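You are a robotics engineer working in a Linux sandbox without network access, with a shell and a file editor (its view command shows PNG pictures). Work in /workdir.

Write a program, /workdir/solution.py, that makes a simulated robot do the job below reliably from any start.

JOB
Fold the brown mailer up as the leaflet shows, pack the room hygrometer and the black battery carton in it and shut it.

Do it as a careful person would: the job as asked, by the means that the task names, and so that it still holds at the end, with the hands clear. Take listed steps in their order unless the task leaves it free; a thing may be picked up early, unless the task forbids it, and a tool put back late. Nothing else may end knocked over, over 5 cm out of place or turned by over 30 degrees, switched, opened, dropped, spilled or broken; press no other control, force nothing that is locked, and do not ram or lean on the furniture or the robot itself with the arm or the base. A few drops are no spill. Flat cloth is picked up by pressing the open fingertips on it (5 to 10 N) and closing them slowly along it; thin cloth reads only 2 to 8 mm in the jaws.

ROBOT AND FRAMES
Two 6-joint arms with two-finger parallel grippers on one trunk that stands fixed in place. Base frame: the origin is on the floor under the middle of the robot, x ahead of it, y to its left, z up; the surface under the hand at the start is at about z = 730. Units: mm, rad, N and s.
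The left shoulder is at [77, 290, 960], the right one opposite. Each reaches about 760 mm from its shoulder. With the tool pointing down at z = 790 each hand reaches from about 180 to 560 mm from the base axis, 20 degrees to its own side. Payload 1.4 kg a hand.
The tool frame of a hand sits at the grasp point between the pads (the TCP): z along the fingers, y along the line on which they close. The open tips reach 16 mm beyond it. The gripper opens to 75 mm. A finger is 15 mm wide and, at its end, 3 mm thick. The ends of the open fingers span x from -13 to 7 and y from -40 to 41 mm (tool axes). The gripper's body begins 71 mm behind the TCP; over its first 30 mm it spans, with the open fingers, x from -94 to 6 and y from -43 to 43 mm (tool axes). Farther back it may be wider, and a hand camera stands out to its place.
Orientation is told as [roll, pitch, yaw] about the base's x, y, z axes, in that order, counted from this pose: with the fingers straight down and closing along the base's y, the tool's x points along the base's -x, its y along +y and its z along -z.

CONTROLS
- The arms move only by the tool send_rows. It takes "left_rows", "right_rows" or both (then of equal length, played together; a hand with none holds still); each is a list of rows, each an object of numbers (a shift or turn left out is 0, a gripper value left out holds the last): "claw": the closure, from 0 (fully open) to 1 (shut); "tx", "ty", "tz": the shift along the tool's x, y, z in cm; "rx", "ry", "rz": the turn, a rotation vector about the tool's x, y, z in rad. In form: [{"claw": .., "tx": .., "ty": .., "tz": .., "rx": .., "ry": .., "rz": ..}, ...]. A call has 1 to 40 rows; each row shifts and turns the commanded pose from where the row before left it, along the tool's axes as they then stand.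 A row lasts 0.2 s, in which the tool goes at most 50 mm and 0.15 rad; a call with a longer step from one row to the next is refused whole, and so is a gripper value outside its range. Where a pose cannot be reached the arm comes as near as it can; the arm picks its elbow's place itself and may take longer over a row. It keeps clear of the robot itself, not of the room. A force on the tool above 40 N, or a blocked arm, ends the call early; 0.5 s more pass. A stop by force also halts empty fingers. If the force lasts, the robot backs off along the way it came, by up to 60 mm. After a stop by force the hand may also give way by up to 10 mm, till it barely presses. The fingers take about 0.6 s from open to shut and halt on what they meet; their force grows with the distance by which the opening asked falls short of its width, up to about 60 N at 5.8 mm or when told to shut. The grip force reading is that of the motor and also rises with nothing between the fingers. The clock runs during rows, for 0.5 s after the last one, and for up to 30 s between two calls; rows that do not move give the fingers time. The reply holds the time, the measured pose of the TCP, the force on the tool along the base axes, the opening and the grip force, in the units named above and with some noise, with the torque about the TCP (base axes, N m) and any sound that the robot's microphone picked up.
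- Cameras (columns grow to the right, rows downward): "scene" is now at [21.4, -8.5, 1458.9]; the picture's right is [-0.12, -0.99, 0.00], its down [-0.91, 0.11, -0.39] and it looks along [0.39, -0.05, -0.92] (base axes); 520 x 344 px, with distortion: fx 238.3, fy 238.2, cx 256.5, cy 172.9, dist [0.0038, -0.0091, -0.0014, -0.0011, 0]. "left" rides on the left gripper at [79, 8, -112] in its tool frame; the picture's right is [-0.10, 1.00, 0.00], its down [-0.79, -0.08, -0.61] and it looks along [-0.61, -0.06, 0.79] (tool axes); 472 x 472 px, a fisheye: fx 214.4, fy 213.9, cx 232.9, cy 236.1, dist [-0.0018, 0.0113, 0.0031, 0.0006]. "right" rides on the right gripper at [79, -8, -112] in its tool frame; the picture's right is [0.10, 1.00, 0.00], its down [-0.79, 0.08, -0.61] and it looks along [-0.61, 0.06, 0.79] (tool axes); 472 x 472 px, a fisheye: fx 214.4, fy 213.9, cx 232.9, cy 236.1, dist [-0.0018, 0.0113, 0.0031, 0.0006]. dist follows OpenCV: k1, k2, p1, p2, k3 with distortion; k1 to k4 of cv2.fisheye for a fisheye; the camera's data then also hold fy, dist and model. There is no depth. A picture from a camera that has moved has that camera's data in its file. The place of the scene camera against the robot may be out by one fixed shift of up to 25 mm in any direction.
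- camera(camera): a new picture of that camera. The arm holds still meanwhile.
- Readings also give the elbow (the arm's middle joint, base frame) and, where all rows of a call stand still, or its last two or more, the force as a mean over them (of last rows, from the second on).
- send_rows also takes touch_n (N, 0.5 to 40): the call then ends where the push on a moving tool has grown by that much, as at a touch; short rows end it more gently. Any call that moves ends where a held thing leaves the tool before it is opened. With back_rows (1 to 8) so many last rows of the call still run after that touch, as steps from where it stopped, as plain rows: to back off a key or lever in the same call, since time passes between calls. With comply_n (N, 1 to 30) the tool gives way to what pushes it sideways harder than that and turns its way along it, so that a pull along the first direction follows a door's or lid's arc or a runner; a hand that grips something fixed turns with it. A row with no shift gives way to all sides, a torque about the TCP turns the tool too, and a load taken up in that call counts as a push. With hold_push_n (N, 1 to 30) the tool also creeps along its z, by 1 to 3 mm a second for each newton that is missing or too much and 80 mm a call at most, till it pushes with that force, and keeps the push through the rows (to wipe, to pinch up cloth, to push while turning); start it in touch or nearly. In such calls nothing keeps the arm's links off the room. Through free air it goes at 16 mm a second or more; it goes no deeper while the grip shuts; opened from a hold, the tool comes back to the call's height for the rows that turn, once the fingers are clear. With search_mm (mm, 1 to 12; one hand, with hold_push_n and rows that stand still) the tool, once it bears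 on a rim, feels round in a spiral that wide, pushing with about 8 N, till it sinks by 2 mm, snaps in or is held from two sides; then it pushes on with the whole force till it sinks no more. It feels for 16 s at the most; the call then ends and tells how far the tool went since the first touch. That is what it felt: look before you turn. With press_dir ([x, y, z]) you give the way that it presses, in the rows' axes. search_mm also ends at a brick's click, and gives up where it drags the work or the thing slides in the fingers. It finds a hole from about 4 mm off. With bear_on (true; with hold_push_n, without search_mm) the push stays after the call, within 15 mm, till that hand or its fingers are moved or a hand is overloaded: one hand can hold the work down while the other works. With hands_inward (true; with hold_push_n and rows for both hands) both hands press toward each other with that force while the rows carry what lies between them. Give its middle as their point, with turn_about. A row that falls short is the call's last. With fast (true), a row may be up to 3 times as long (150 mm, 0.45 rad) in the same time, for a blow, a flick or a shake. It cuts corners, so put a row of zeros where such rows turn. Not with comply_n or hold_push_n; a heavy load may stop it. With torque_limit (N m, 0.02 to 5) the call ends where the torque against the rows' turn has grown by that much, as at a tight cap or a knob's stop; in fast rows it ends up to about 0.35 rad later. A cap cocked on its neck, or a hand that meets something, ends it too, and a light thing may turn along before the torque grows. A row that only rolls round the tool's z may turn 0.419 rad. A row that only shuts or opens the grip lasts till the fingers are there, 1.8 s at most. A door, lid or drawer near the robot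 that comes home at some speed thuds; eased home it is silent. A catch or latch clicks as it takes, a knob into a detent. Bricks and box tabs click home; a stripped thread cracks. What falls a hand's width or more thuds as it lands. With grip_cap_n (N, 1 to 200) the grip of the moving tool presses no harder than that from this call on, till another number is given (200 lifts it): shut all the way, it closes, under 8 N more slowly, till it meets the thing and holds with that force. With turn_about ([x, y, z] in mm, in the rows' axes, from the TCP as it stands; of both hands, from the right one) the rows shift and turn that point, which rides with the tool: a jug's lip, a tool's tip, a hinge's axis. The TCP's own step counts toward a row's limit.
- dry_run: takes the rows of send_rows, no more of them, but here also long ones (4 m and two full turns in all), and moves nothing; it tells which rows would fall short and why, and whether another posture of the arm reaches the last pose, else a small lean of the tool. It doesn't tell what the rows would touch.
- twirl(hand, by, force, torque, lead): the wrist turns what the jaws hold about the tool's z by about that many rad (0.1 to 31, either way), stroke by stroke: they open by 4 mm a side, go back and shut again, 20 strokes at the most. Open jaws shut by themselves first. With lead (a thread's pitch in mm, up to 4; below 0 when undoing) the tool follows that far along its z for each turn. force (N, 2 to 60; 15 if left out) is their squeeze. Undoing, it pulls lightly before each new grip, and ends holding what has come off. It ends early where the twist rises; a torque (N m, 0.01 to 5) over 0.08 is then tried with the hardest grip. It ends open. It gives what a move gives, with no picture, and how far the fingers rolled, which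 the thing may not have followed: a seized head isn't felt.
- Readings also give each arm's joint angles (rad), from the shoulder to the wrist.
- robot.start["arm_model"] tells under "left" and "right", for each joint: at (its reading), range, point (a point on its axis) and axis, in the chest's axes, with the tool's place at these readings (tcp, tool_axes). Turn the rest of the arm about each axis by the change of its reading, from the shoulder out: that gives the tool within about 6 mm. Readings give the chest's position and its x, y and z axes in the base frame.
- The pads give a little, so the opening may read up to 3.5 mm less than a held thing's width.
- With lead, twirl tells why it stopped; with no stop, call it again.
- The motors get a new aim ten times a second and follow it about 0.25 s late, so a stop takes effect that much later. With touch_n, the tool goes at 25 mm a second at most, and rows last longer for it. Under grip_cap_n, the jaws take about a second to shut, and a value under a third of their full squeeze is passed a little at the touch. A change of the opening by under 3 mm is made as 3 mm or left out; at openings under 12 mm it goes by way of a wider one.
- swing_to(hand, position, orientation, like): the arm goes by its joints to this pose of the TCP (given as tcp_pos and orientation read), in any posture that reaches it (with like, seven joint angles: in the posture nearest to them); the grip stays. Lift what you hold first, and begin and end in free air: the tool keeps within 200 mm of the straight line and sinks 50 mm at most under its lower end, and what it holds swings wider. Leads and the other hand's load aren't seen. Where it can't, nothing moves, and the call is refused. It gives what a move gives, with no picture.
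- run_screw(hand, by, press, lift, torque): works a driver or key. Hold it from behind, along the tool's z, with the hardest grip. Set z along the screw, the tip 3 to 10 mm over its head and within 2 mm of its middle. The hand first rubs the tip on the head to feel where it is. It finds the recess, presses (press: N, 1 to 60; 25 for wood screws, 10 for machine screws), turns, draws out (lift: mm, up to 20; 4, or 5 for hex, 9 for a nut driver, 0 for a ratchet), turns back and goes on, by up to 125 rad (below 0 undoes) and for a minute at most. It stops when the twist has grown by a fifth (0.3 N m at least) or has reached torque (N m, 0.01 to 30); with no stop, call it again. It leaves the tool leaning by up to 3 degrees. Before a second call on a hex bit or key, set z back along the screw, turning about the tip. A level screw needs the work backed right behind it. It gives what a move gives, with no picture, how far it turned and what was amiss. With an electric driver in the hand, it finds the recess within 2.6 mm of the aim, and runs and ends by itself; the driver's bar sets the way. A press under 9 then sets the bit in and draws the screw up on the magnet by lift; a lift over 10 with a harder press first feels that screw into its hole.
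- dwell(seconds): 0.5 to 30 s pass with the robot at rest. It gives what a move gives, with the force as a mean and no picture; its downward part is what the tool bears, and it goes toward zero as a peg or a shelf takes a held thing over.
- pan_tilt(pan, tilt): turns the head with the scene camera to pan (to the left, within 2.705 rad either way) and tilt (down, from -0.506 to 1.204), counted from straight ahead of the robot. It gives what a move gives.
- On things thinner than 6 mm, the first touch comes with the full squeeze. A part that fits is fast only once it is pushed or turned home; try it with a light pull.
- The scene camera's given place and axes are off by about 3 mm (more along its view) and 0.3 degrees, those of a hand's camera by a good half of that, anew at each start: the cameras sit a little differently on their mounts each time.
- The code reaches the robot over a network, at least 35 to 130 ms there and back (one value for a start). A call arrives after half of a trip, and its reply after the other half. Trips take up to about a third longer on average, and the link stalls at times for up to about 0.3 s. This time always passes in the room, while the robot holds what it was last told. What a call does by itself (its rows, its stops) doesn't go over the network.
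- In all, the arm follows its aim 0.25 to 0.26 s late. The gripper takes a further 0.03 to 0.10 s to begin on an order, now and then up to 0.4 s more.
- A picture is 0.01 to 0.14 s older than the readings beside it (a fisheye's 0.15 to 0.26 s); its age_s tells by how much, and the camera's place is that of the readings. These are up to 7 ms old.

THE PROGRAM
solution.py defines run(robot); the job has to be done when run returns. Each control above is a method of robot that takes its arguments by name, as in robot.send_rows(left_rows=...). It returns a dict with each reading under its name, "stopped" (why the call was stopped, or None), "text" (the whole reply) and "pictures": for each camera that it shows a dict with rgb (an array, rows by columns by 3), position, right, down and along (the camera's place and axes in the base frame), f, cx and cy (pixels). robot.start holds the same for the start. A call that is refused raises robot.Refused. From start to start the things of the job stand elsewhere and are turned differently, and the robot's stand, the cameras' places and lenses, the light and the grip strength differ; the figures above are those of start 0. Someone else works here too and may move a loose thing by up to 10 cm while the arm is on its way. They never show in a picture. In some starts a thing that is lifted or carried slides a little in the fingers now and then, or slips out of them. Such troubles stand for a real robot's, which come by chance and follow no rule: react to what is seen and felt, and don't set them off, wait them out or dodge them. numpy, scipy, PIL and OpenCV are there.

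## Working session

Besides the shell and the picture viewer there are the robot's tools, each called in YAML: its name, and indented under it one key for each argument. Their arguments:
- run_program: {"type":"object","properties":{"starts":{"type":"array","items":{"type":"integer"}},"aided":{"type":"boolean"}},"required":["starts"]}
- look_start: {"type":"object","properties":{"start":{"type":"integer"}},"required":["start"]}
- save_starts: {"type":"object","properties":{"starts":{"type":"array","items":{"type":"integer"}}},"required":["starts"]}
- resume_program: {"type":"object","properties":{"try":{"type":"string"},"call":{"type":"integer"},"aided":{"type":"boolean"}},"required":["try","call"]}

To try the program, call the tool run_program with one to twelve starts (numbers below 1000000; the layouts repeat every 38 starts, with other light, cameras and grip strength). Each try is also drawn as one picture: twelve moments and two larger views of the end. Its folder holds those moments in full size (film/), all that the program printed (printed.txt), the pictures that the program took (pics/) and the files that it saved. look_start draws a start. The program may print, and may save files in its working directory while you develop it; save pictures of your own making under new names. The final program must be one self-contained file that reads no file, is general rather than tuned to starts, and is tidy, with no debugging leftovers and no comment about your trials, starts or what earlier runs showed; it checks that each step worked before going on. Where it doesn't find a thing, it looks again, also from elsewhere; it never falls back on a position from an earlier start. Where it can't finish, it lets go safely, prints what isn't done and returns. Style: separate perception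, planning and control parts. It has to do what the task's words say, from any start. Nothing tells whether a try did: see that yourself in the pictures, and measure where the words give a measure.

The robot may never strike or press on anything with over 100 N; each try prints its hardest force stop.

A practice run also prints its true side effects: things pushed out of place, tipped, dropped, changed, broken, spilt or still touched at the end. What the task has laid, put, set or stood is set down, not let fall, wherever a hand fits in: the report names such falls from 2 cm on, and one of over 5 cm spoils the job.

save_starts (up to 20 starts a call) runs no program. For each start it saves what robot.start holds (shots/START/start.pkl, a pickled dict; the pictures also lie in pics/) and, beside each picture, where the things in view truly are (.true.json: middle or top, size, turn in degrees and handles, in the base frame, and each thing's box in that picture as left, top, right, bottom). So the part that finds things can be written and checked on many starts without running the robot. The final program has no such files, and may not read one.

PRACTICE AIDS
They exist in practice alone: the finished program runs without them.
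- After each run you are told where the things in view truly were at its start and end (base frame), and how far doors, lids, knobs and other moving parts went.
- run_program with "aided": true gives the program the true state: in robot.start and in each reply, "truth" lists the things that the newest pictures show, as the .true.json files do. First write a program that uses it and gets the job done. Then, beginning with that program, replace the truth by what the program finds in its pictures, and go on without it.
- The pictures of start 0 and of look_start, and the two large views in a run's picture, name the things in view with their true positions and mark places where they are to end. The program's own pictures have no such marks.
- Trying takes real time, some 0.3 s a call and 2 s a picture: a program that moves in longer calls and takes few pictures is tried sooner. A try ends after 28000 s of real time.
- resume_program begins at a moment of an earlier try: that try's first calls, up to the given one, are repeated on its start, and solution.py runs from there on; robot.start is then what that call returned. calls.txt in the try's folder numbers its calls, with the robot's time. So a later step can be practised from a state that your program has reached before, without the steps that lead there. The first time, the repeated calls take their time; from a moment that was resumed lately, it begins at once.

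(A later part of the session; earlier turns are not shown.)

```bash
cd /workdir && cat src/d_plan.py
```

```text
from c_find import *

# ============================================================================================
# Planning: hand poses in the box frame, and where on the table the box should lie
# ============================================================================================

OPEN = 75.0
UPRIGHT, EARS_DOWN = 88.0, 91.5
PINCH_U = 84.0
EAR_LEVER = rad(60)
TIP = vec(1, 0, 16)
NO_FORCE = np.zeros(3)
TRUNK_X, TRUNK_Z = 156.0, (798.0, 857.0)
HAND_BALLS = np.array([(x, side * y, z, radius) for side in (-1, 1) for x, y, z, radius in (
    (0, 37, 1, 18), (0, 46, -27, 17), (-29, 36, -30, 25), (-87, 54, -63, 18), (-56, 43, -57, 29), (0, 52, -58, 21),
    (-81, 33, -94, 12))] + [(96, 2, -122, 14), (93, 20, -102, 4), (84, 2, -137, 11), (94, 20, -126, 12),
                            (-44, 0, -141, 36), (-44, 0, -175, 34)], float)


class Key:
    """A keyframe: the tool's point `tip` at p with these axes, pushing with `force`, the jaws at `gap`.
    What is left out stays. The way there is straight, or by the joints with swing."""

    def __init__(self, p=None, axes=None, force=None, gap=None, tip=None, rows=None, pace=20, swing=False):
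        self.p, self.axes, self.force, self.gap, self.tip = p, axes, force, gap, tip
        self.rows, self.pace, self.swing = rows, pace, swing


def hover(p, axes, tip=TIP):
    """A pose in free air with the jaws open."""
    return Key(p, axes, NO_FORCE, OPEN, tip, swing=True)


def at(hand, u, v, z):
    """A point on this hand's side of the box."""
    return vec(-SIDE[hand] * u, v, z)


def sided(hand, yaw, out=0.0, lean_v=0.0):
    """Like tool, mirrored for the left hand; out leans the hand away from the middle of the box."""
    return tool(-SIDE[hand] * yaw, SIDE[hand] * out, lean_v)


def finger(axes, gap, toward, x=5):
    """The end of the finger that lies toward a direction, as a point of the tool."""
    return vec(x, np.sign(axes[:, 1] @ toward) * gap / 2, 16)


def turned(p, axes, pivot, rotation, force=None):
    return Key(pivot + rotation @ (p - pivot), rotation @ axes, force)


def push_on(name, folds, angle, u, v):
    """The point behind a panel at this fold angle where a fingertip pushes it, and the push's way."""
    folds = {**folds, name: angle}
    return on_panel(name, folds, u, v, -4.5), panel_frames(folds)[0][INDEX[name]][:, 2]


def front_point(u, height, angle, off=0.0):
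    return on_panel("F", {"F": angle}, u, -HALF_WIDTH - height, off)


def pinch_axes(hand, lean, out=30):
    """The jaws across the front wall's free edge, leaning toward the lid."""
    return about(-X, lean) @ sided(hand, 90, out)


def front_grip(hand, v=-HALF_WIDTH, z=28):
    return Key(at(hand, 72, v, z), sided(hand, 90, 28), tip=TIP)


def front_press_key(hand, v, lean, gap, force=NO_FORCE, back=0):
    """The jaws across the front wall, with the inner fingertip on the bottom at v."""
    axes = pinch_axes(hand, lean, 15)
    return Key(at(hand, 70, v, CARD) + back * about(-X, lean) @ UP, axes, force, gap, finger(axes, gap + 6, Y, 6), rows=3)


def front_ear_key(hand, folds, angle, force=0.0, height=22):
    p, way = push_on(hand[0] + "fe", folds, angle, *at(hand, EAR_U + 45, -HALF_WIDTH - height, 0)[:2])
    return Key(p, sided(hand, np.interp(angle, (0, 180), (-55, 90)), 22), force * way, tip=TIP)


def back_ear_key(hand, folds, angle, force=0.0):
    p, way = push_on(hand[0] + "be", folds, angle, *at(hand, EAR_U + 40, HALF_WIDTH + 25, 0)[:2])
    return Key(p, sided(hand, 0, np.interp(angle, (90, 170), (48, 25)), np.interp(angle, (60, 150), (18, 0))), force * way, tip=TIP)


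def back_ear_grip(hand, folds, lean):
    p = on_panel(hand[0] + "be", folds, *at(hand, EAR_U + 42, HALF_WIDTH + 24, 0)[:2])
    return Key(p, sided(hand, 0, -3, lean), tip=vec(-2, 0, 6))


def side_view(hand):
    """A pose from which the hand's camera looks along the front and the back wall."""
    return hover(at(hand, 160, -20, 120), sided(hand, 90, 28))


def wall_grip(hand, v=-8.0, z=14.0):
    return Key(at(hand, 104.5, v, z), sided(hand, 0, 0, 21), tip=TIP)


def rolled_folds(hand, angle):
    """The three creases of a side wall when its inner wall has turned by this angle."""
    outer, top = np.interp(angle, (0, 50, 104), (0, 36, 90)), np.interp(angle, (0, 50, 104, 195, 270), (0, 7, 7, 95, 90))
    return {hand[0] + "o": outer, hand[0] + "t": top, hand[0] + "i": angle - outer - top}


def roll_key(hand, angle):
    """The inner finger rolls the side wall over the ears; in the end the outer finger backs it."""
    folds, name = rolled_folds(hand, angle), hand[0] + "i"
    p, way = on_panel(name, folds, *at(hand, 226, -8, 0)[:2], -1.4), panel_frames(folds)[0][INDEX[name]][:, 2]
    gap, out = np.interp(angle, (50, 110), (0, 64)), 45
    if angle >= 170:
        span = at(hand, 110, -8, 18) - p
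        gap, out = min(OPEN, norm(span)), deg(np.arctan2(-span[2], abs(span[0]))) * np.interp(angle, (235, 265), (1, 0))
    force = np.interp(angle, (0, 100, 125, 180, 240), (1, 2, 4, 5, 0))
    return Key(p, sided(hand, 0, out, 21), force * way, gap, vec(0, -SIDE[hand] * gap / 2, 16), rows=3)


def set_down_key(hand, out, z, length=70):
    """The hand over the place in the box for an item of this length."""
    return Key(at(hand, 76 - length / 2, -7, z), sided(hand, 90, out, 6), tip=TIP)


def lid_grip(hand, folds):
    return Key(on_panel("L", folds, *at(hand, 62, 241, 0)[:2]), sided(hand, 90, 45), tip=TIP)


def wing_key(hand, folds, angle, force=0.0):
    name, spot = hand[0] + "w", at(hand, WING_U + 42, 214, 0)[:2]
    p, way = push_on(name, folds, angle, *spot)[0], push_on(name, folds, angle - 10, *spot)[1]
    axes = sided(hand, np.interp(angle, (0, 60, 170), (70, 60, 0)), np.interp(angle, (0, 90, 170), (45, 40, 15)),
                 np.interp(angle, (60, 160), (0, 48)))
    return Key(p, axes, force * way, tip=TIP)


def wing_angle(hand, folds, p):
    """The angle of a wing that a fingertip at p backs."""
    turns, shifts = panel_frames(folds)
    u, _, inward = turns[INDEX["L"]].T @ (p - shifts[INDEX["L"]])
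    return wrapped(deg(np.arctan2(inward, -SIDE[hand] * u - WING_U)) - 90) + 96


def wing_grip(hand, folds):
    """The jaws on the low rim of a folded wing, where they are clear of the tuck flap."""
    name = hand[0] + "w"
    return Key(on_panel(name, {**folds, name: 90}, *at(hand, WING_U + 32, 172, 0)[:2]), sided(hand, 0, 0, 70), tip=TIP)


def wing_hover(hand, folds, aside=0):
    key = wing_grip(hand, folds)
    return hover(key.p - 44 * key.axes[:, 2] + at(hand, aside, 0, 12), key.axes)


def tuck_point(lid, tuck, u, out, off=-CARD / 2):
    """A point on the tuck flap, so far out from its crease; the lid's angle counts from upright."""
    return on_panel("T", {"B": 90, "L": lid, "T": tuck}, u, HALF_WIDTH + WALL + LID + out, off)


def crease_key(hand, lid, tuck, gap=0.0):
    """The tuck flap in the jaws, turned about its crease."""
    p = tuck_point(lid, tuck, -60 * SIDE[hand], 30, 0)
    return Key(p, about(X, lid + tuck) @ sided(hand, 90, 48), gap=gap, tip=vec(5, 0, 16))


def wedge_key(hand, lid, tuck, lean, slack=0.0, force=0.0):
    """One fingertip on the tuck flap; the other is `slack` behind the lid."""
    upright, p = sided(hand, 90, np.interp(lid, (20, 70), (45, 25))), tuck_point(lid, tuck, 0, 40)
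    across, behind = about(X, lean) @ Y, about(X, lid) @ Y
    gap = min(OPEN, (tuck_point(lid, 0, 0, 0) - p) @ behind / (across @ behind) + slack)
    return Key(p, about(X, lean) @ upright, -force * UP, gap, finger(upright, gap, -Y), rows=2)


def outline_points(names, step=15):
    """Points along the outlines of these panels as they lie flat."""
    outlines = [np.array(PANELS[name][1], float) for name in names]
    return np.concatenate([np.linspace(a, b, int(norm(b - a) / step) + 2)
                           for outline in outlines for a, b in zip(outline, np.roll(outline, 1, 0))])


BLANK = outline_points(NAMES)
SIDE_WALLS = outline_points(["base", "lo", "li", "ro", "ri"])
BOX_AND_WINGS = np.r_[outline_points(["base"]), [(-152, HALF_WIDTH), (152, HALF_WIDTH)]]


def hand_balls(hand, tcp, axes):
    return tcp + HAND_BALLS[:, :3] @ (axes * vec(1, SIDE[hand], 1)).T, HAND_BALLS[:, 3]


def trunk_gap(hand, tcp, axes):
    """How much nearer to the trunk the robot would let its hand come, and the way away from it."""
    centres, radii = hand_balls(hand, tcp, axes)
    away = (centres - np.clip(centres, (0, 0, TRUNK_Z[0]), (TRUNK_X, 0, TRUNK_Z[1]))) * vec(1, 0, 1)
    depth = np.minimum(TRUNK_X - centres[:, 0], TRUNK_Z[1] - centres[:, 2]) * ~away.any(1)
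    gaps = norm(away, axis=1) - depth - radii
    return gaps.min(), unit(away[gaps.argmin()] + 1e-3 * X)


def ease(belief, place, hand, key):
    """How far a pose is from the arm's limits and from the trunk, in mm, with the box at this place."""
    box = about(UP, place[2])
    axes = box @ key.axes
    tcp = vec(*place[:2], TABLE_Z) + box @ key.p - axes @ key.tip
    q = solve_joints(hand, tcp, axes)
    q = None if q is None else belief.joints_for(hand, tcp, axes, q)
    if q is None:
        return -100.0
    return min(200 * joint_margin(q, belief.limits(hand)), trunk_gap(hand, *chain(hand, q)[:2])[0])


class Needs:
    """What a step asks of the box's place: poses within easy reach, room around the footprint
    and the wrists, and the table under the points that are pressed on."""

    def __init__(self, poses, footprint, pressed, room=20.0, skew=45):
        self.poses, self.footprint, self.pressed, self.room = poses, footprint, np.array(pressed, float), room
        self.yaws = range(-90 - skew, -89 + skew, 5)
        self.wrists = np.array([(key.p - key.axes @ (key.tip + WRIST))[:2] for _, key in poses])

    def table_cost(self, table, place, least_room=-np.inf):
        room = max(table.room(placed(self.footprint, place)).min(), least_room)
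        overhang = table.edge + 12 - placed(self.pressed, place)[:, 0].min()
        crowding = 115 - table.room(placed(self.wrists, place), tall=True).min()
        return 12 * max(0, 1 - room / self.room) + 1.5 * max(0, 4 - room) + 2 * max(0, overhang) + max(0, crowding)

    def reach_cost(self, belief, place):
        least = min(ease(belief, place, hand, key) for hand, key in self.poses)
        return 0.6 * max(0, 30 - least) + 3 * max(0, 10 - least)

    def cost_here(self, table, belief):
        """The flat blank fits where it lies already, however tightly."""
        least_room = 12 if self.footprint is BLANK else -np.inf
        return self.table_cost(table, belief.place, least_room) + self.reach_cost(belief, belief.place)

    def best_place(self, table, belief):
        """The cost and the place (x, y, yaw) of the best choice; near and square places are preferred."""
        here, choices = belief.place, []
        for place in (vec(x, y, yaw) for x in range(280, 450, 10) for y in range(-140, 141, 20) for yaw in self.yaws):
            effort = 0.02 * norm(place[:2] - here[:2]) + 0.04 * abs(wrapped(place[2] - here[2])) + 0.1 * abs(place[2] + 90)
            choices.append((effort + self.table_cost(table, place), place))
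        best = np.inf, here
        for cost, place in sorted(choices, key=lambda choice: choice[0]):
            if cost >= best[0]:
                break
            best = min(best, (cost + self.reach_cost(belief, place), place), key=lambda choice: choice[0])
        return best


def strokes_toward(table, here, goal, most):
    """The cheapest ends for one drag that turns the blank by so many degrees at most, with their costs."""
    spin = wrapped(goal[2] - here[2])
    share = min(1, most / max(abs(spin), 1))
    end = here + share * vec(*(goal - here)[:2], spin)

    def cost(shift):
        rooms = [table.room(placed(BLANK, here + t * (end + shift - here))).min() for t in (0.25, 0.5, 0.75, 1)]
        return 0.05 * norm(shift) + sum(max(0, 15 - room) for room in rooms) + (share < 1) * (4 + 0.15 * (45 - most))

    shifts = [vec(x, y, 0) for x in range(-60, 61, 20) for y in range(-80, 81, 20)] if share < 1 else [np.zeros(3)]
    return sorted(((cost(shift), end + shift) for shift in shifts), key=lambda stroke: stroke[0])[:8]


class Nook:
    """A corner in the flat blank's rim: a fingertip's spot on the table, the way in, and the degrees
    by which a push may stray from that way."""

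    def __init__(self, u, v, way, stray):
        self.spot, self.way, self.stray = vec(u, v, 0), unit(vec(*way, 0)), stray

    def miss(self, other):
        return max(0, deg(np.arccos(self.way @ unit(other.spot - self.spot))) - self.stray + 10)


NOOKS = [Nook(0, -128, (0, 1), 45)] + [nook for s in (-1, 1) for nook in (
    Nook(174 * s, -70, (-s, 1), 45), Nook(174 * s, 70, (-s, -1), 45), Nook(128 * s, 137, (-s, -0.35), 70),
    Nook(101 * s, 258, (-s, -0.7), 35))]


def drag_grips(belief, table, end):
    """For each hand a nook and its axes, so that the two can take the blank between them to the end place.
    Fingers that point away from the robot would dig in as they go."""
    places = belief.place, end
    square = about(UP, -90 - places[0][2] - wrapped(end[2] - places[0][2]) / 2)

    def option(hand, nook):
        spots, choices = np.array([placed(nook.spot[:2] - 10 * nook.way[:2], place) for place in places]), []
        for lean in (-10, -2, 6, 14):
            axes = square @ sided(hand, 45, 4, lean)
            least = min(ease(belief, place, hand, Key(nook.spot + z * UP, axes, tip=TIP)) for place in places for z in (0, 70))
            merit = min(least, table.room(spots).min(), spots[:, 0].min() - table.edge, 30) - 0.5 * (lean + 10)
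            choices.append((merit, nook, axes, spots))
        return max(choices, key=lambda choice: choice[0])

    def merit(left, right):
        apart = (left[3] - right[3])[:, 1].min() - 190
        return min(left[0], right[0], apart / 2) - 0.5 * max(left[1].miss(right[1]), right[1].miss(left[1]))

    nooks = [nook for nook in NOOKS if nook.spot[1] > 0 or belief.folds["F"] < 5]
    lefts, rights = ([option(hand, nook) for nook in nooks] for hand in SIDE)
    pair = max(((left, right) for left in lefts for right in rights if left[1] is not right[1]), key=lambda pair: merit(*pair))
    return merit(*pair), {hand: choice[1:3] for hand, choice in zip(SIDE, pair)}


def next_drag(belief, table, goal):
    """The grips and the end place of the next drag toward a goal: a long one if the hands are at ease in it."""
    strokes = [stroke for most in (45, 30, 15) for stroke in strokes_toward(table, belief.place, goal, most)]
    best = np.inf, None, None
    for cost, end in sorted(strokes, key=lambda stroke: stroke[0]):
        if cost < best[0]:
            merit, grips = drag_grips(belief, table, end)
            best = min(best, (cost + 0.5 * max(0, 20 - merit), grips, end), key=lambda choice: choice[0])
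    return best[1:]


def slide_keys(belief, place, p, axes, push=NO_FORCE, friction=0.0):
    """Takes a hand along with the box to a place, keeping up its push and overcoming its friction."""
    shift, spin = belief.axes.T @ vec(*(place - belief.place)[:2], 0), wrapped(place[2] - belief.place[2])
    shares = np.linspace(0, 1, int(max(norm(shift) / 10, abs(spin) / 3)) + 2)
    turns = [about(UP, spin * share) for share in shares]
    path = [rotation @ p + shift * share for rotation, share in zip(turns, shares)]
    return [Key(b, rotation @ axes, rotation @ push + friction * unit(b - a), rows=1)
            for rotation, a, b in zip(turns[1:], path, path[1:])]


BASE_CORNERS = [(u, v) for u in (-HALF_LENGTH, HALF_LENGTH) for v in (-HALF_WIDTH, HALF_WIDTH)]
EARS_IN = dict(lfe=90, rfe=90, lbe=90, rbe=90)


def pinch_needs(hand):
    start, end = pinch_axes(hand, -4), pinch_axes(hand, 36)
    poses = [Key(at(hand, PINCH_U, -140, z), start, tip=finger(start, OPEN, -Y, 6)) for z in (0, 30)]
    poses += [Key(front_point(PINCH_U * -SIDE[hand], 51, 130), end, tip=TIP), front_grip(hand, -76, 60),
              front_press_key(hand, -26, 38, 56)]
    return Needs([(hand, key) for key in poses], BLANK, [at(hand, PINCH_U, -144, 0)[:2]])


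def ear_needs(hand):
    poses = [(OTHER[hand], front_grip(OTHER[hand], -76, 60)), (hand, front_ear_key(hand, {"F": 90}, -20)),
             (hand, hover(at(hand, 198, HALF_WIDTH + 25, 20), back_ear_key(hand, {}, 25).axes)), (hand, back_ear_key(hand, {}, 168))]
    return Needs(poses, BLANK, BASE_CORNERS)


def raise_needs():
    poses = []
    for hand in SIDE:
        grip = back_ear_grip(hand, EARS_IN, 4)
        raised = turned(grip.p, grip.axes, HALF_WIDTH * Y, about(X, 42))
        poses += [(hand, grip), (hand, Key(raised.p, raised.axes, tip=grip.tip))]
    return Needs(poses, BLANK, BASE_CORNERS)


def roll_needs():
    poses = [(hand, key) for hand in SIDE for key in (wall_grip(hand), *(roll_key(hand, a) for a in (20, 120, 200)))]
    return Needs(poses, np.r_[SIDE_WALLS, [(-90, 220), (90, 220)]], BASE_CORNERS, skew=10)


def shut_needs():
    folds = {"B": 90}
    poses = [(hand, key) for hand in SIDE for key in (
        wall_grip(hand), set_down_key(hand, 10, 100), lid_grip(hand, folds), wing_key(hand, folds, -25), wing_key(hand, folds, 170))]
    poses += [("left", wing_hover("left", folds)), ("right", crease_key("right", 2, 76)),
              ("right", wedge_key("right", 0, 30, 0, OPEN)), ("right", wedge_key("right", 75, 120, 49))]
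    return Needs(poses, BOX_AND_WINGS, BASE_CORNERS, room=80.0, skew=10)


def grasp_axes(hand, yaw, out):
    return about(UP, yaw + 90 * SIDE[hand]) @ sided(hand, 90, out)


def grasp_choice(belief, hand, item, spot):
    """For an item at spot (u, v, yaw): the tool's turn against it, its outward lean and the width gripped."""
    choices = []
    for spin in (0, 90, 180, 270):
        width = item.size[spin % 180 // 90]
        for out in (10, 0, 20, 30) if width < OPEN - 12 else ():
            axes = grasp_axes(hand, spot[2] + spin, out)
            keys = [Key(vec(*spot[:2], z), axes, tip=TIP) for z in (0, 70)]
            least = min(ease(belief, belief.place, hand, key) for key in keys)
            centres, radii = hand_balls(hand, keys[0].p - axes @ TIP, axes)
            room = (norm(centres[:, None, :2] - BOX_AND_WINGS[-2:], axis=2) - radii[:, None]).min()
            choices.append((min(least, 40) + min(room, 25) - 0.4 * abs(out - 10) - 0.8 * width, spin, out, width))
    return max(choices)[1:]


def lies_inside(item, spot):
    """Whether an item at spot (u, v, yaw) lies in the box, clear of where the wings and the tuck flap go."""
    return bool((np.abs(item.corners(spot) - vec(0, 6)) < vec(92, 64)).all())
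```

```bash
cd /workdir && cat src/e_control.py
```

```text
from d_plan import *

# ============================================================================================
# Control: keyframes in the box frame, played on soft joints
# ============================================================================================

JOINT_STIFFNESS = vec(78, 75, 75, 15, 13, 10)
PARKED = {hand: vec(270, 480 * side, 970) for hand, side in SIDE.items()}


class Trouble(Exception):
    """A step did not go as planned."""


def joint_play(points):
    """The dead band of each joint; the shoulder's grows with the lever of the arm's weight."""
    return vec(0.003, 0.003 + norm((points[4] - points[1])[:2]) / 22000, 0.012, 0.011, 0.010, 0.010)


class Arm:
    """What one arm has been told. Its command leads the wanted joint angles by the bend that the
    wanted force causes and by the friction's dead band, and it keeps off the trunk."""

    def __init__(self, hand, reply):
        self.hand, self.gap, self.tip = hand, OPEN, TIP
        self.restart(*read_pose(reply, hand))

    def restart(self, p, axes):
        self.command = p, axes
        self.q = self.wanted = self.loaded = solve_joints(self.hand, p, axes)
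        self.drift, self.bias, self.force = np.zeros(6), np.zeros(6), NO_FORCE

    def lead(self, q, force, tip):
        p, axes, points, joints = chain(self.hand, q)
        loaded = q + self.bias + np.cross(joints, p + axes @ tip - points) @ force / 1000 / JOINT_STIFFNESS
        self.drift = np.clip(self.drift + (loaded - self.loaded) / 0.002, -1, 1)
        self.wanted, self.loaded, self.force, self.tip = q, loaded, force, tip
        p, axes = chain(self.hand, np.clip(loaded + self.drift * joint_play(points), JOINT_LOW + 0.01, JOINT_HIGH - 0.01))[:2]
        for _ in range(3):
            gap, away = trunk_gap(self.hand, p, axes)
            p = p + away * max(0, 3 - gap)
        return p, axes

    def rows_needed(self, p, axes):
        return max(norm(p - self.command[0]) / 49, norm(rotvec_of(self.command[1].T @ axes)) / 0.147)

    def rows_to(self, p, axes, gap, count):
        start, start_axes = self.command
        spin, rows = rotvec_of(start_axes.T @ axes) / count, []
        for k in range(count):
            shift = (start_axes @ turn(spin * k)).T @ (p - start) / count / 10
            rows.append(dict(zip(("tx", "ty", "tz", "rx", "ry", "rz", "claw"), map(float, [*shift, *spin, np.clip(1 - gap / OPEN, 0, 1)]))))
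        self.command, self.gap = (p, axes), gap
        return rows


class Rig:
    """The robot, with what is believed about it and about the box."""

    def __init__(self, robot):
        self.robot, self.reply, self.belief = robot, robot.start, Belief()
        self.arms = {hand: Arm(hand, robot.start) for hand in SIDE}
        self.clicks, self.strength, self.overview, self.first_seen = 0, 0.0, None, None
        self.laden = None

    def in_box(self, hand, q, tip):
        p, axes = self.belief.true_pose(hand, q)
        return self.belief.axes.T @ (p + axes @ tip - self.belief.origin), self.belief.axes.T @ axes

    def where(self, hand, tip=None):
        arm = self.arms[hand]
        return self.in_box(hand, arm.q, arm.tip if tip is None else tip)

    def aim(self, hand, tip=None):
        arm = self.arms[hand]
        return self.in_box(hand, arm.wanted, arm.tip if tip is None else tip)

    def gap(self, hand):
        return self.reply[hand + "_finger_gap"]

    def height(self, hand):
        return self.reply[hand + "_tcp_pos"][2]

    def squeeze(self, hand):
        return self.reply[hand + "_finger_force"]

    def force(self, hand):
        """The force that the hand has been told to push with."""
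        return self.belief.axes.T @ self.arms[hand].force

    def torque(self, hand):
        return self.belief.axes.T @ self.reply[hand + "_wrist_torque"]

    def joints(self, hand, p, axes, tip=TIP):
        axes = self.belief.axes @ axes
        return self.belief.joints_for(hand, self.belief.origin + self.belief.axes @ p - axes @ tip, axes,
                                      self.arms[hand].wanted)

    def joints_near(self, hand, p, axes, tip, q):
        """Joint angles within the limits and off the trunk that bring the tip to p, with the tool a little tilted."""
        def miss(q):
            there, turned_axes = self.in_box(hand, q, tip)
            crowding = max(0, 5 - trunk_gap(hand, *chain(hand, q)[:2])[0])
            return np.r_[there - p, 30 * rotvec_of(axes.T @ turned_axes), crowding]

        low, high = self.belief.limits(hand) + vec(0.02, -0.02)[:, None]
        best = least_squares(miss, np.clip(q, low, high), bounds=(low, high), max_nfev=25)
        if norm(best.fun[:3]) > 4 or norm(best.fun[3:6]) > 30 * rad(20):
            raise Trouble(f"the {hand} hand cannot reach far enough")
        return best.x

    def reaches(self, hand, key, margin=0.04):
        tip = self.arms[hand].tip if key.tip is None else key.tip
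        return bool(joint_margin(self.joints(hand, key.p, key.axes, tip), self.belief.limits(hand)) > margin)

    def plan(self, hand, keys):
        """One state of the arm for each row: joints, force, tip and gap."""
        arm, states = self.arms[hand], []
        q, force, tip, gap = arm.wanted, arm.force, arm.tip, arm.gap

        def reach(p, axes):
            joints = self.joints(hand, p, axes, tip)
            if joint_margin(joints, self.belief.limits(hand)) > 0.02 and trunk_gap(hand, *chain(hand, joints)[:2])[0] > 0:
                return joints
            return self.joints_near(hand, p, axes, tip, q if joints is None else joints)

        for key in keys:
            tip = tip if key.tip is None else vec(*key.tip)
            p, axes = self.in_box(hand, q, tip)
            shift = np.zeros(3) if key.p is None else vec(*key.p) - p
            spin = np.zeros(3) if key.axes is None else rotvec_of(axes.T @ key.axes)
            push = np.zeros(3) if key.force is None else self.belief.axes @ vec(*key.force) - force
            widen = 0 if key.gap is None else key.gap - gap
            stride = reach(p + shift, axes @ turn(spin)) - q
            count = key.rows or int(np.ceil(max(0.1, norm(shift) / (35 if key.swing else key.pace), norm(spin) / 0.12,
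                                                norm(push) / 5, np.abs(stride).max() / 0.12)))
            for t in np.arange(1, count + 1) / count:
                joints = q + stride * t if key.swing else reach(p + shift * t, axes @ turn(spin * t))
                states.append((joints, force + push * t, tip, gap + widen * t))
            q, force, gap = q + stride, force + push, gap + widen
        return states

    def play(self, keys, rest=1, carrying=False, **options):
        """Plays keyframes for one or both hands, then rests for some rows. Card that slides in the
        jaws ends a call early, and so does a jolt. Unless something is being carried, the rest is then
        played on; after a stop by force only once, and only if the hands are still on their way."""
        plans = {hand: self.plan(hand, keys[hand]) for hand in keys}
        swinging = [hand for hand in keys if any(key.swing for key in keys[hand])]
        for hand in swinging:
            self.arms[hand].bias, self.belief.residue[hand] = np.zeros(6), np.zeros(6)
        k, length, least, jolts = 0, max(map(len, plans.values())) + rest, 1, int(not swinging)
        while k < length:
            rows, played = {hand: [] for hand in plans}, []
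            while k < length and len(played) < 32:
                states = {hand: plan[min(k, len(plan) - 1)] for hand, plan in plans.items()}
                goals = {hand: self.arms[hand].lead(*states[hand][:3]) for hand in plans}
                count = int(np.ceil(max(least, *(self.arms[hand].rows_needed(*goals[hand]) for hand in plans))))
                for hand in plans:
                    rows[hand] += self.arms[hand].rows_to(*goals[hand], states[hand][3], count)
                k, least = k + 1, 1
                played += [k] * count
            stop = self.send(rows, options)
            if not stop:
                continue
            for hand, arm in self.arms.items():
                if hand in keys or self.reply["stopped"]:
                    arm.command = read_pose(self.reply, hand)
            row = re.search(r"row (\d+)", stop)
            k = min(played[min(int(row[1]), len(played)) - 1] if row else k, length - 1)
            astray = max(norm(chain(hand, plan[min(k, len(plan) - 1)][0])[0] - self.arms[hand].command[0])
                         for hand, plan in plans.items())
            slid = "left the tool" in stop
            if carrying or not (slid or row and jolts and astray < 20):
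                for hand in keys:
                    self.arms[hand].restart(*read_pose(self.reply, hand))
                raise Trouble(stop)
            least, jolts, options = 4, jolts - (not slid), {}
            plans = {hand: plans.get(hand) or self.plan(hand, [Key()]) for hand in SIDE}

    def send(self, rows, options):
        """Returns why the rows were cut short, if they were."""
        self.read(self.robot.send_rows(**{hand + "_rows": rows[hand] for hand in rows}, **options))
        return self.reply["stopped"] or ("a pose was out of reach" if "out of reach" in self.reply["text"] else None)

    def read(self, reply):
        self.reply = reply
        self.clicks += len(re.findall(r"heard:.*click", reply["text"]))
        self.strength = max(self.strength, *map(self.squeeze, SIDE))
        for hand, arm in self.arms.items():
            q = solve_joints(hand, *read_pose(reply, hand))
            arm.q = arm.wanted if q is None else q

    def move(self, hand, *keys, **options):
        self.play({hand: keys}, **options)

    def trim(self, hand, *keys, **options):
        """Moves on from rest in free air, making up for what the arm now lags."""
        arm = self.arms[hand]
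        arm.bias = arm.bias + 0.7 * np.clip(arm.wanted - arm.q, -0.02, 0.02)
        self.move(hand, *(keys or [Key()]), **options)

    def follow(self, hand, key, **options):
        """Like trim, under load: it also makes up for what the load bends the arm."""
        arm = self.arms[hand]
        arm.bias = np.clip(arm.bias + 0.8 * (arm.wanted - arm.q), -0.16, 0.16)
        self.move(hand, key, **options)

    def park(self, *hands):
        """Swings hands out to the sides, where they hide nothing and are in nobody's way."""
        box, keys = self.belief.axes, {}
        for hand in hands:
            p, axes = self.aim(hand, TIP)
            aside = Key(at(hand, 250, min(p[1], -10), max(p[2], 110)), axes, tip=TIP)
            keys[hand] = [hover(box.T @ (PARKED[hand] - self.belief.origin), box.T @ TOOL_DOWN)]
            if self.belief.folds["B"] > 30 and abs(p[0]) < 250 and self.reaches(hand, aside):
                keys[hand].insert(0, aside)
        self.play(keys)

    def home(self, hand):
        """Parks a hand by the robot's own swing, which also tells where its command stands."""
        self.read(self.robot.swing_to(hand=hand, position=PARKED[hand].tolist(), orientation=[0, 0, 0]))
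        self.arms[hand].restart(*(read_pose(self.reply, hand) if self.reply["stopped"] else (PARKED[hand], TOOL_DOWN)))

    def picture(self, name):
        return self.robot.camera(camera=name)["pictures"][name]

    def view(self, name, picture):
        if name not in SIDE:
            return View(picture)
        tcp, axes = read_pose(self.reply, name)
        mount = self.belief.mount
        if mount[name] is None and self.gap(name) > OPEN - 0.6:
            mount[name] = mount_offset(picture, tcp, axes)
        return View(picture, tcp, 0.0 if mount[name] is None else axes @ mount[name])

    def look(self, name, guesses=({},), picture=None, places=None):
        """Updates the belief from a picture, trying each guess at the folds and at the box's place."""
        view = self.view(name, picture or self.picture(name))
        q = self.arms[name].q if name in SIDE else None
        noise = 0.3 if q is None else 1 + norm(self.arms[name].force) / 10
        return self.belief.update(name, view, q, noise, guesses, places or [self.belief.place])

    def see(self, hand, guesses=({},)):
        """Looks with a hand's camera; where the box is not as believed, searches ever farther."""
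        picture = self.picture(hand)
        fit = self.look(hand, guesses, picture)
        if not fit:
            self.belief.disturb(12, 4)
            fit = self.look(hand, guesses, picture)
        if not fit:
            afar = self.search(guesses)
            fit = self.look(hand, guesses, picture) or afar
        return fit

    def search(self, guesses=({},)):
        """Finds the box again with the scene camera."""
        picture, here = self.picture("scene"), self.belief.place
        self.belief.disturb(20, 7)
        around = [here + vec(x, y, yaw) for x in range(-100, 101, 50) for y in range(-100, 101, 50) for yaw in (-15, 0, 15)]
        fit = self.look("scene", guesses, picture) or self.look("scene", guesses[:1], picture, around)
        if not fit:
            raise Trouble("the mailer was not found")
        return fit

    def approach(self, hand, key, *before, guesses=({},)):
        """Swings to a pose in free air and looks from there; follows the box if it has been moved."""
        for _ in range(3):
            self.move(hand, *before, key)
            self.see(hand, guesses)
            if norm(self.where(hand)[0] - key.p) < 20:
                return
            before = ()

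    def top_view(self, name, picture, corner, cell, shape):
        if name in SIDE:
            view, error = self.view(name, picture), self.belief.arm_error(name, self.arms[name].q)
        else:
            view, error = View(picture), self.belief.mean[self.belief.ERROR[name]]
        return TopView(view.placed(vec(0, 0, 0, *error)), view.rgb, corner, cell, shape)

    def table(self):
        return Table(self.top_view("scene", self.overview, *WHOLE_TABLE), *self.first_seen)
```

```bash
cd /workdir && sed -n 1,330p src/f_steps.py
```

```text
from e_control import *

# ============================================================================================
# Control: the single moves of the job
# ============================================================================================


def grip(rig, hand, thinnest=0.6, thickest=4.5):
    """Shuts the jaws with their full force and checks that they hold card. The gripper ignores small
    changes, so it goes by way of other forces, and at last by way of opening."""
    for caps in ((40,), (7, 40), (), (7, 40)):
        if rig.gap(hand) < thinnest or rig.gap(hand) < thickest and rig.squeeze(hand) > 0.8 * rig.strength:
            break
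        if not caps:
            rig.move(hand, Key(gap=thickest + 5, rows=2))
        for cap in caps if rig.gap(hand) < thickest else ():
            rig.move(hand, Key(gap=0), rest=2, grip_cap_n=cap)
        rig.move(hand, Key(gap=0), rest=3, grip_cap_n=200)
    if not thinnest < rig.gap(hand) < thickest:
        raise Trouble(f"the {hand} hand missed its grip")


def grip_lightly(rig, hand):
    """Shuts the jaws so gently that card can slide in them."""
    for _ in range(4):
        rig.move(hand, Key(gap=0), rest=8, grip_cap_n=8)
        if rig.squeeze(hand) < 18:
            return
        rig.move(hand, Key(gap=14, rows=2))
    raise Trouble(f"the {hand} hand grips too hard")


def let_go(rig, hand, by=70, gap=40):
    p, axes = rig.aim(hand)
    rig.move(hand, Key(force=NO_FORCE), Key(gap=gap, rows=3), Key(p - axes[:, 2] * by), Key(gap=OPEN, rows=2),
             grip_cap_n=200)


def withdraw(rig, hand):
    """Frees a hand from wherever it is and parks it, by whichever moves work."""
    def release():
        if rig.laden == hand and rig.gap(hand) > 30:
            p = rig.aim(hand, TIP)[0]
            clear = set_down_key(hand, 0, p[2]).p if abs(p[0]) < HALF_LENGTH else at(hand, max(190, abs(p[0])), *p[1:])
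            rig.move(hand, Key(clear, tip=TIP))
            set_down(rig, hand, clear)
        let_go(rig, hand, 60, min(OPEN, rig.gap(hand) + (14 if rig.laden == hand else 40)))

    def rise():
        p = rig.aim(hand, TIP)[0]
        rig.move(hand, Key(p + max(20, 110 - p[2]) * UP, force=NO_FORCE, tip=TIP))

    away = norm(read_pose(rig.reply, hand)[0] - PARKED[hand]) > 60
    for step in [release, rise, lambda: rig.park(hand)] * int(away) + [lambda: rig.home(hand)]:
        try:
            step()
        except (Trouble, rig.robot.Refused):
            continue
    rig.laden = None if rig.laden == hand else rig.laden


def fold_choices(name):
    """The ways in which a fold may lie; a side wall counts as one."""
    if name[1:] != "o":
        return [{name: angle} for angle in (0, 15, 32, 50, 70, 89)]
    states = (0, 0, 0), (20, 5, 5), (45, 20, 20), (50, 48, 50), (70, 60, 70), (90, 82, 98)
    return [dict(zip((name, name[0] + "t", name[0] + "i"), angles)) for angles in states]


def overlook(rig, hand, x, y):
    """Holds a hand's camera high over a spot of the table."""
    box = rig.belief.axes
    rig.move(hand, hover(box.T @ (vec(x, y, 940) - rig.belief.origin), box.T @ TOOL_DOWN, np.zeros(3)), rest=2)


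def take_stock(rig, names):
    """Finds the box again and measures these folds afresh, from above."""
    def doubt(name):
        rig.belief.expect(8, **{fold: rig.belief.folds[fold] for fold in fold_choices(name)[0]})

    for name in names:
        doubt(name)
    rig.search()
    for hand, side in SIDE.items():
        overlook(rig, hand, 300, np.clip(rig.belief.place[1] + 110 * side, -200, 200))
        picture = rig.picture(hand)
        for name in names:
            if name[0] != OTHER[hand][0]:
                doubt(name)
                rig.look(hand, [{}, *fold_choices(name)], picture)
        rig.park(hand)


def measure(rig, hand, name, *angles):
    """The angle of a fold, which should lie near one of these."""
    rig.belief.expect(7, **{name: angles[0]})
    rig.see(hand, [{name: angle} for angle in angles])
    return rig.belief.folds[name]


def drag(rig, grips, place):
    """Slides the flat blank to a place, between two fingertips that stand on the table at its rim."""
    belief, down = rig.belief, -6 * UP
    nooks = {hand: nook for hand, (nook, _) in grips.items()}
    starts = {hand: nook.spot - 20 * nook.way for hand, nook in nooks.items()}
    squeeze = {hand: 3 * unit(nooks[OTHER[hand]].spot - nook.spot) for hand, nook in nooks.items()}
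    before = belief.place
    rig.play({hand: [hover(starts[hand] + 70 * UP, axes)] for hand, (_, axes) in grips.items()})
    for hand in SIDE:
        rig.see(hand)
    if norm(belief.place - before) > 25:
        return
    rig.play({hand: [Key(start + 12 * UP, gap=0), Key(start, rows=2), Key(force=down)] for hand, start in starts.items()}, rest=2)
    spots = {hand: nook.spot + rig.where(hand)[0][2] * UP for hand, nook in nooks.items()}
    with suppress(Trouble):
        rig.play({hand: [Key(spots[hand], force=down + squeeze[hand] + 1.5 * nook.way, rows=5),
                         *slide_keys(belief, place, spots[hand], axes, down + squeeze[hand], 3.4)]
                  for hand, (nook, axes) in grips.items()}, rest=2)
        lags = {hand: (rig.aim(hand)[0] - rig.where(hand)[0]) * vec(1, 1, 0) for hand in SIDE}
        if max(map(norm, lags.values())) > 8:
            rig.play({hand: [Key(rig.aim(hand)[0] + lag, pace=8)] for hand, lag in lags.items()}, rest=2)
    belief.move_to(place, 10, 4)
    ends = {hand: rig.where(hand)[0] * vec(1, 1, 0) - 7 * nook.way for hand, nook in nooks.items()}
    rig.play({hand: [Key(end, force=-2 * UP, rows=3), Key(end + 70 * UP, force=NO_FORCE), Key(gap=OPEN, rows=2)]
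              for hand, end in ends.items()})
    for hand in SIDE:
        rig.see(hand)


def carry(rig, hands, place):
    """Slides the box that these hands hold to a place."""
    rig.play({hand: [Key(force=NO_FORCE, rows=2), *slide_keys(rig.belief, place, *rig.aim(hand)),
                     Key(force=rig.force(hand), rows=2)] for hand in hands}, rest=2)
    rig.belief.move_to(place, 6, 3)
    rig.see(hands[0])


def pinch_front(rig, hand):
    """One fingertip pins the blank at the front crease; the other takes the front wall's free edge
    and levers it up. The first time this only sets the crease; then the wall is gripped and raised."""
    u, angle, lean = -PINCH_U * SIDE[hand], rig.belief.folds["F"], -4
    edge, axes = front_point(u, WALL, angle) * vec(1, 1, 0), pinch_axes(hand, lean)
    gap = WALL * np.cos(rad(angle)) + 5

    def inner(gap):
        return finger(axes, gap, Y, 6)

    rig.approach(hand, hover(edge - 8 * Y + 30 * UP, axes, finger(axes, OPEN, -Y, 6)))
    rig.trim(hand, Key(edge - 8 * Y + 12 * UP, gap=gap, tip=finger(axes, gap, -Y, 6)))
    rig.move(hand, Key(edge - 8 * Y, rows=2), Key(force=-6 * UP, rows=2), Key(edge + 9 * Y, force=5 * Y - 6 * UP, rows=4),
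             Key(force=5 * Y - 22 * UP), Key(force=-22 * UP, rows=1))
    while lean < 3 and rig.torque(hand)[0] < -0.1:
        lean += 0.6
        rig.move(hand, Key(axes=pinch_axes(hand, lean)))
    rig.move(hand, Key(gap=0, rows=1), grip_cap_n=7)
    tip, leaning = inner(rig.gap(hand)), pinch_axes(hand, lean + 42)
    pivot = rig.aim(hand, tip)[0]
    rig.move(hand, Key(pivot, pinch_axes(hand, lean + 3), tip=tip, rows=2), rest=0)
    rig.move(hand, Key(pivot, pinch_axes(hand, lean + 10), rows=3), rest=0, grip_cap_n=17)
    rig.move(hand, Key(pivot, leaning, -18 * UP), rest=0)
    if angle < 9:
        rig.move(hand, Key(pivot, force=-12 * UP, gap=OPEN, tip=inner(OPEN), rows=2), Key(pivot + 20 * UP, force=NO_FORCE),
                 Key(pivot + 45 * UP, pinch_axes(hand, 5)), grip_cap_n=200)
        rig.belief.disturb(12, 2)
        return measure(rig, hand, "F", 12, 0, 24)
    depth = WALL * np.sin(rad(angle)) - 1

    def closing(gap):
        p = front_point(pivot[0], WALL - np.hypot(gap, depth), lean + 45 + deg(np.arctan2(depth, gap)), CARD / 2)
        return Key(p, leaning, -7 * UP, gap, inner(gap), rows=2)

    rig.move(hand, Key(force=-10 * UP, gap=54, tip=inner(54), rows=2))
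    rig.move(hand, *map(closing, (42, 30, 20, 12, 6, 0)), rest=8, grip_cap_n=200)
    rig.move(hand, Key(front_point(u, WALL - depth, 105), pinch_axes(hand, 15)),
             Key(front_point(u, WALL - depth, 85), pinch_axes(hand, 0), -2 * UP), Key(gap=50, rows=2),
             Key(front_point(u, 85, 90), force=NO_FORCE), Key(gap=OPEN, rows=1))
    rig.belief.disturb(12, 3)
    return measure(rig, hand, "F", 70, 50, 30, 10)


def hold_front(rig, hand):
    v = front_point(0, WALL / 2, rig.belief.folds["F"])[1]
    above = front_grip(hand, v, 95)
    rig.approach(hand, hover(above.p, above.axes))
    rig.trim(hand, Key(front_grip(hand, v).p, gap=60))
    rig.move(hand, Key(front_grip(hand).p, gap=0, rows=5), rest=3, grip_cap_n=200)
    grip(rig, hand)
    rig.move(hand, Key(force=-8 * UP))
    rig.belief.expect(4, F=89)
    rig.belief.disturb(3, 1)


def leave_front(rig, hand):
    p = rig.aim(hand)[0]
    rig.move(hand, Key(force=NO_FORCE), Key(p - 8 * Y, gap=50, rows=3), Key(p - 10 * Y + 70 * UP), Key(gap=OPEN, rows=1))
    rig.belief.disturb(4, 1)
    measure(rig, hand, "F", 78, 70, 86)


def press_front(rig, hand):
    """One fingertip pins the bottom while the other bends the front wall in as far as it goes."""
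    edge = front_point(0, WALL, rig.belief.folds["F"])
    v = min(-24, edge[1] + 74 - 0.27 * edge[2])

    def key(*how, back=0):
        return front_press_key(hand, v, *how, back=back)

    above = key(15, OPEN, back=55)
    rig.approach(hand, hover(above.p, above.axes, above.tip))
    lean = next((lean for lean in (42, 39, 36, 33) if rig.reaches(hand, key(lean, 56))), 30)
    rig.trim(hand, key(15, OPEN, back=8), key(15, OPEN), key(15, OPEN, -16 * UP), key(30, 68, -18 * UP),
             key(lean, 56, 2 * Y - 20 * UP), rest=0)
    with suppress(Trouble):
        rig.move(hand, key(lean, 40, 4 * Y - 20 * UP), key(lean, 28, 5 * Y - 20 * UP),
                 key(lean, 0.42 * (v + HALF_WIDTH) - 3, 6 * Y - 20 * UP), rest=36, carrying=True)
    rig.move(hand, key(lean, 45, -14 * UP), key(25, 70, -12 * UP), key(10, OPEN, -8 * UP), key(10, OPEN), key(5, OPEN, back=80))
    rig.belief.disturb(5, 2)
    return measure(rig, hand, "F", 78, 70, 86)


def tilted(rig, hand, angle, force):
    """The held box tilted about its bottom edge on this hand's side."""
    return turned(*rig.aim(hand), at(hand, HALF_LENGTH, 0, 0), about(-SIDE[hand] * Y, angle), -force * UP)


def reach_under(rig, hand, u, v, axes):
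    """The other hand tilts the box while this hand's shut fingers slip under a flap, up to (u, v)."""
    holder = OTHER[hand]
    rig.approach(hand, hover(at(hand, u + 45, v, 55), axes))
    rig.trim(hand, Key(at(hand, u + 50, v, 45), gap=0, rows=3))
    level = Key(*rig.aim(holder), rig.force(holder))
    rig.move(hand, Key(at(hand, u + 55, v, 22)), rest=0)
    rig.move(holder, tilted(rig, holder, 9, 3), rest=2)
    rig.move(hand, Key(at(hand, u + 30, v, 13)), Key(at(hand, u, v, 11)), rest=2)
    rig.move(holder, level)


def fold_front_ear(rig, hand):
    name, folds = hand[0] + "fe", rig.belief.folds
    first = min(folds[name], 90) - 20
    above = front_ear_key(hand, folds, first, height=110)
    rig.approach(hand, hover(above.p, above.axes))
    folds = rig.belief.folds
    rig.move(hand, Key(front_ear_key(hand, folds, first).p, gap=0))
    rig.move(hand, *(front_ear_key(hand, folds, angle, 1) for angle in np.linspace(first + 20, 168, 9)), rest=2)
    rig.move(hand, *(front_ear_key(hand, folds, angle) for angle in (142, 116, 90, 64)))
    rig.move(hand, Key(rig.aim(hand)[0] + at(hand, 15, 0, 80)), Key(gap=OPEN, rows=2))
    return measure(rig, hand, name, 90, 60, 30, 0)


def fold_back_ear(rig, hand):
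    """Folds the ear while the back wall still lies flat."""
    name, folds = hand[0] + "be", rig.belief.folds
    start = back_ear_key(hand, folds, max(25, folds[name] - 20))
    if folds[name] < 30:
        reach_under(rig, hand, 143, HALF_WIDTH + 25, start.axes)
    else:
        rig.approach(hand, hover(start.p + at(hand, 45, 0, 40), start.axes))
        rig.trim(hand, Key(start.p + at(hand, 30, 0, 0), gap=0))
    rig.move(hand, start, *(back_ear_key(hand, folds, angle, 1.5) for angle in np.linspace(max(25, folds[name]), 168, 8)),
             back_ear_key(hand, folds, 168, 3), rest=2)
    rig.move(hand, *(back_ear_key(hand, folds, angle) for angle in (140, 115, 90, 65)), Key(at(hand, 135, 90, 100)),
             Key(gap=OPEN, rows=2))
    return measure(rig, hand, name, 88, 60, 30, 0)


def hold_back_ear(rig, hand):
    def above(lean):
        key = back_ear_grip(hand, rig.belief.folds, lean)
        return hover(key.p + 42 * UP, key.axes, key.tip)

    leans = max(-12, rig.belief.folds["B"] - 55) + np.arange(0, 30, 2)
    lean = next((lean for lean in leans if rig.reaches(hand, above(lean), 0.1)), leans[-1])
    rig.approach(hand, above(lean))
    folds, name = rig.belief.folds, hand[0] + "be"
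    rig.trim(hand, Key(back_ear_grip(hand, folds, lean).p, gap=50),
             Key(back_ear_grip(hand, {**folds, name: 90}, lean).p, gap=10, rows=4))
    grip(rig, hand)
    rig.move(hand, Key(force=-8 * UP))
    rig.belief.expect(4, **{name: 91})


def turn_back(rig, hand):
    """Raises the back wall by its held ear, as far toward the front wall's angle as the arm can go."""
    angle, last, keys = rig.belief.folds["B"], rig.belief.folds["F"], []
    for goal in np.linspace(angle, last, int(abs(last - angle) / 5) + 2)[1:]:
        key = back_key(rig, hand, goal)
        key.tip = rig.arms[hand].tip
        if goal > angle + 50 or ease(rig.belief, rig.belief.place, hand, key) < 10:
            break
        keys.append((goal, key))
    if not keys:
        raise Trouble("the back wall is out of reach")
    rig.move(hand, *(key for _, key in keys), rest=2)
    rig.belief.expect(4, B=keys[-1][0])
    rig.belief.disturb(5, 2)


def back_key(rig, hand, angle):
    """The hand that holds a back ear, once it has turned the back wall to this angle."""
    return turned(*rig.aim(hand), HALF_WIDTH * Y, about(X, angle - rig.belief.folds["B"]))


def look_along(rig, hand, guesses=({},)):
    view = side_view(hand)
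    rig.approach(hand, view, Key(view.p, view.axes, tip=TIP, pace=35), guesses=guesses)


def clamp_ears(rig, hand):
    """Takes both ears of one side in one grip, so that the other hand can let go of the back wall.
    That wall's ears are first brought down onto the bottom; the front ear is then drawn down beside
    them in a light grip. Returns the hand's height for upright walls."""
    holder, arm, axes = OTHER[hand], rig.arms[hand], sided(hand, 0, 0, 22)
    rig.belief.expect(3, F=rig.belief.folds["F"])
    look_along(rig, hand)
    rig.move(holder, back_key(rig, holder, EARS_DOWN + 3), rest=2)
    rig.belief.expect(2, B=EARS_DOWN - 1)
    rig.belief.disturb(2, 1)
    rig.approach(hand, hover(at(hand, 105, 0, 18) - 85 * axes[:, 2], axes))
    short = EARS_DOWN - rig.belief.folds["F"]
    rig.trim(hand, Key(at(hand, 105, -0.6 * short, 6.5 + EAR_LEVER * short), gap=30), rest=2)
    rig.trim(hand)
    grip_lightly(rig, hand)
    low, bias = at(hand, 105, 1, 5), arm.bias
    rig.move(hand, Key(low, force=3 * Y - 7 * UP, rows=4), rest=2)
    for _ in range(3):
        if norm((rig.where(hand)[0] - low)[1:]) > 2:
            rig.follow(hand, Key(), rest=2)
    grip(rig, hand, thickest=7)
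    arm.bias = bias
```

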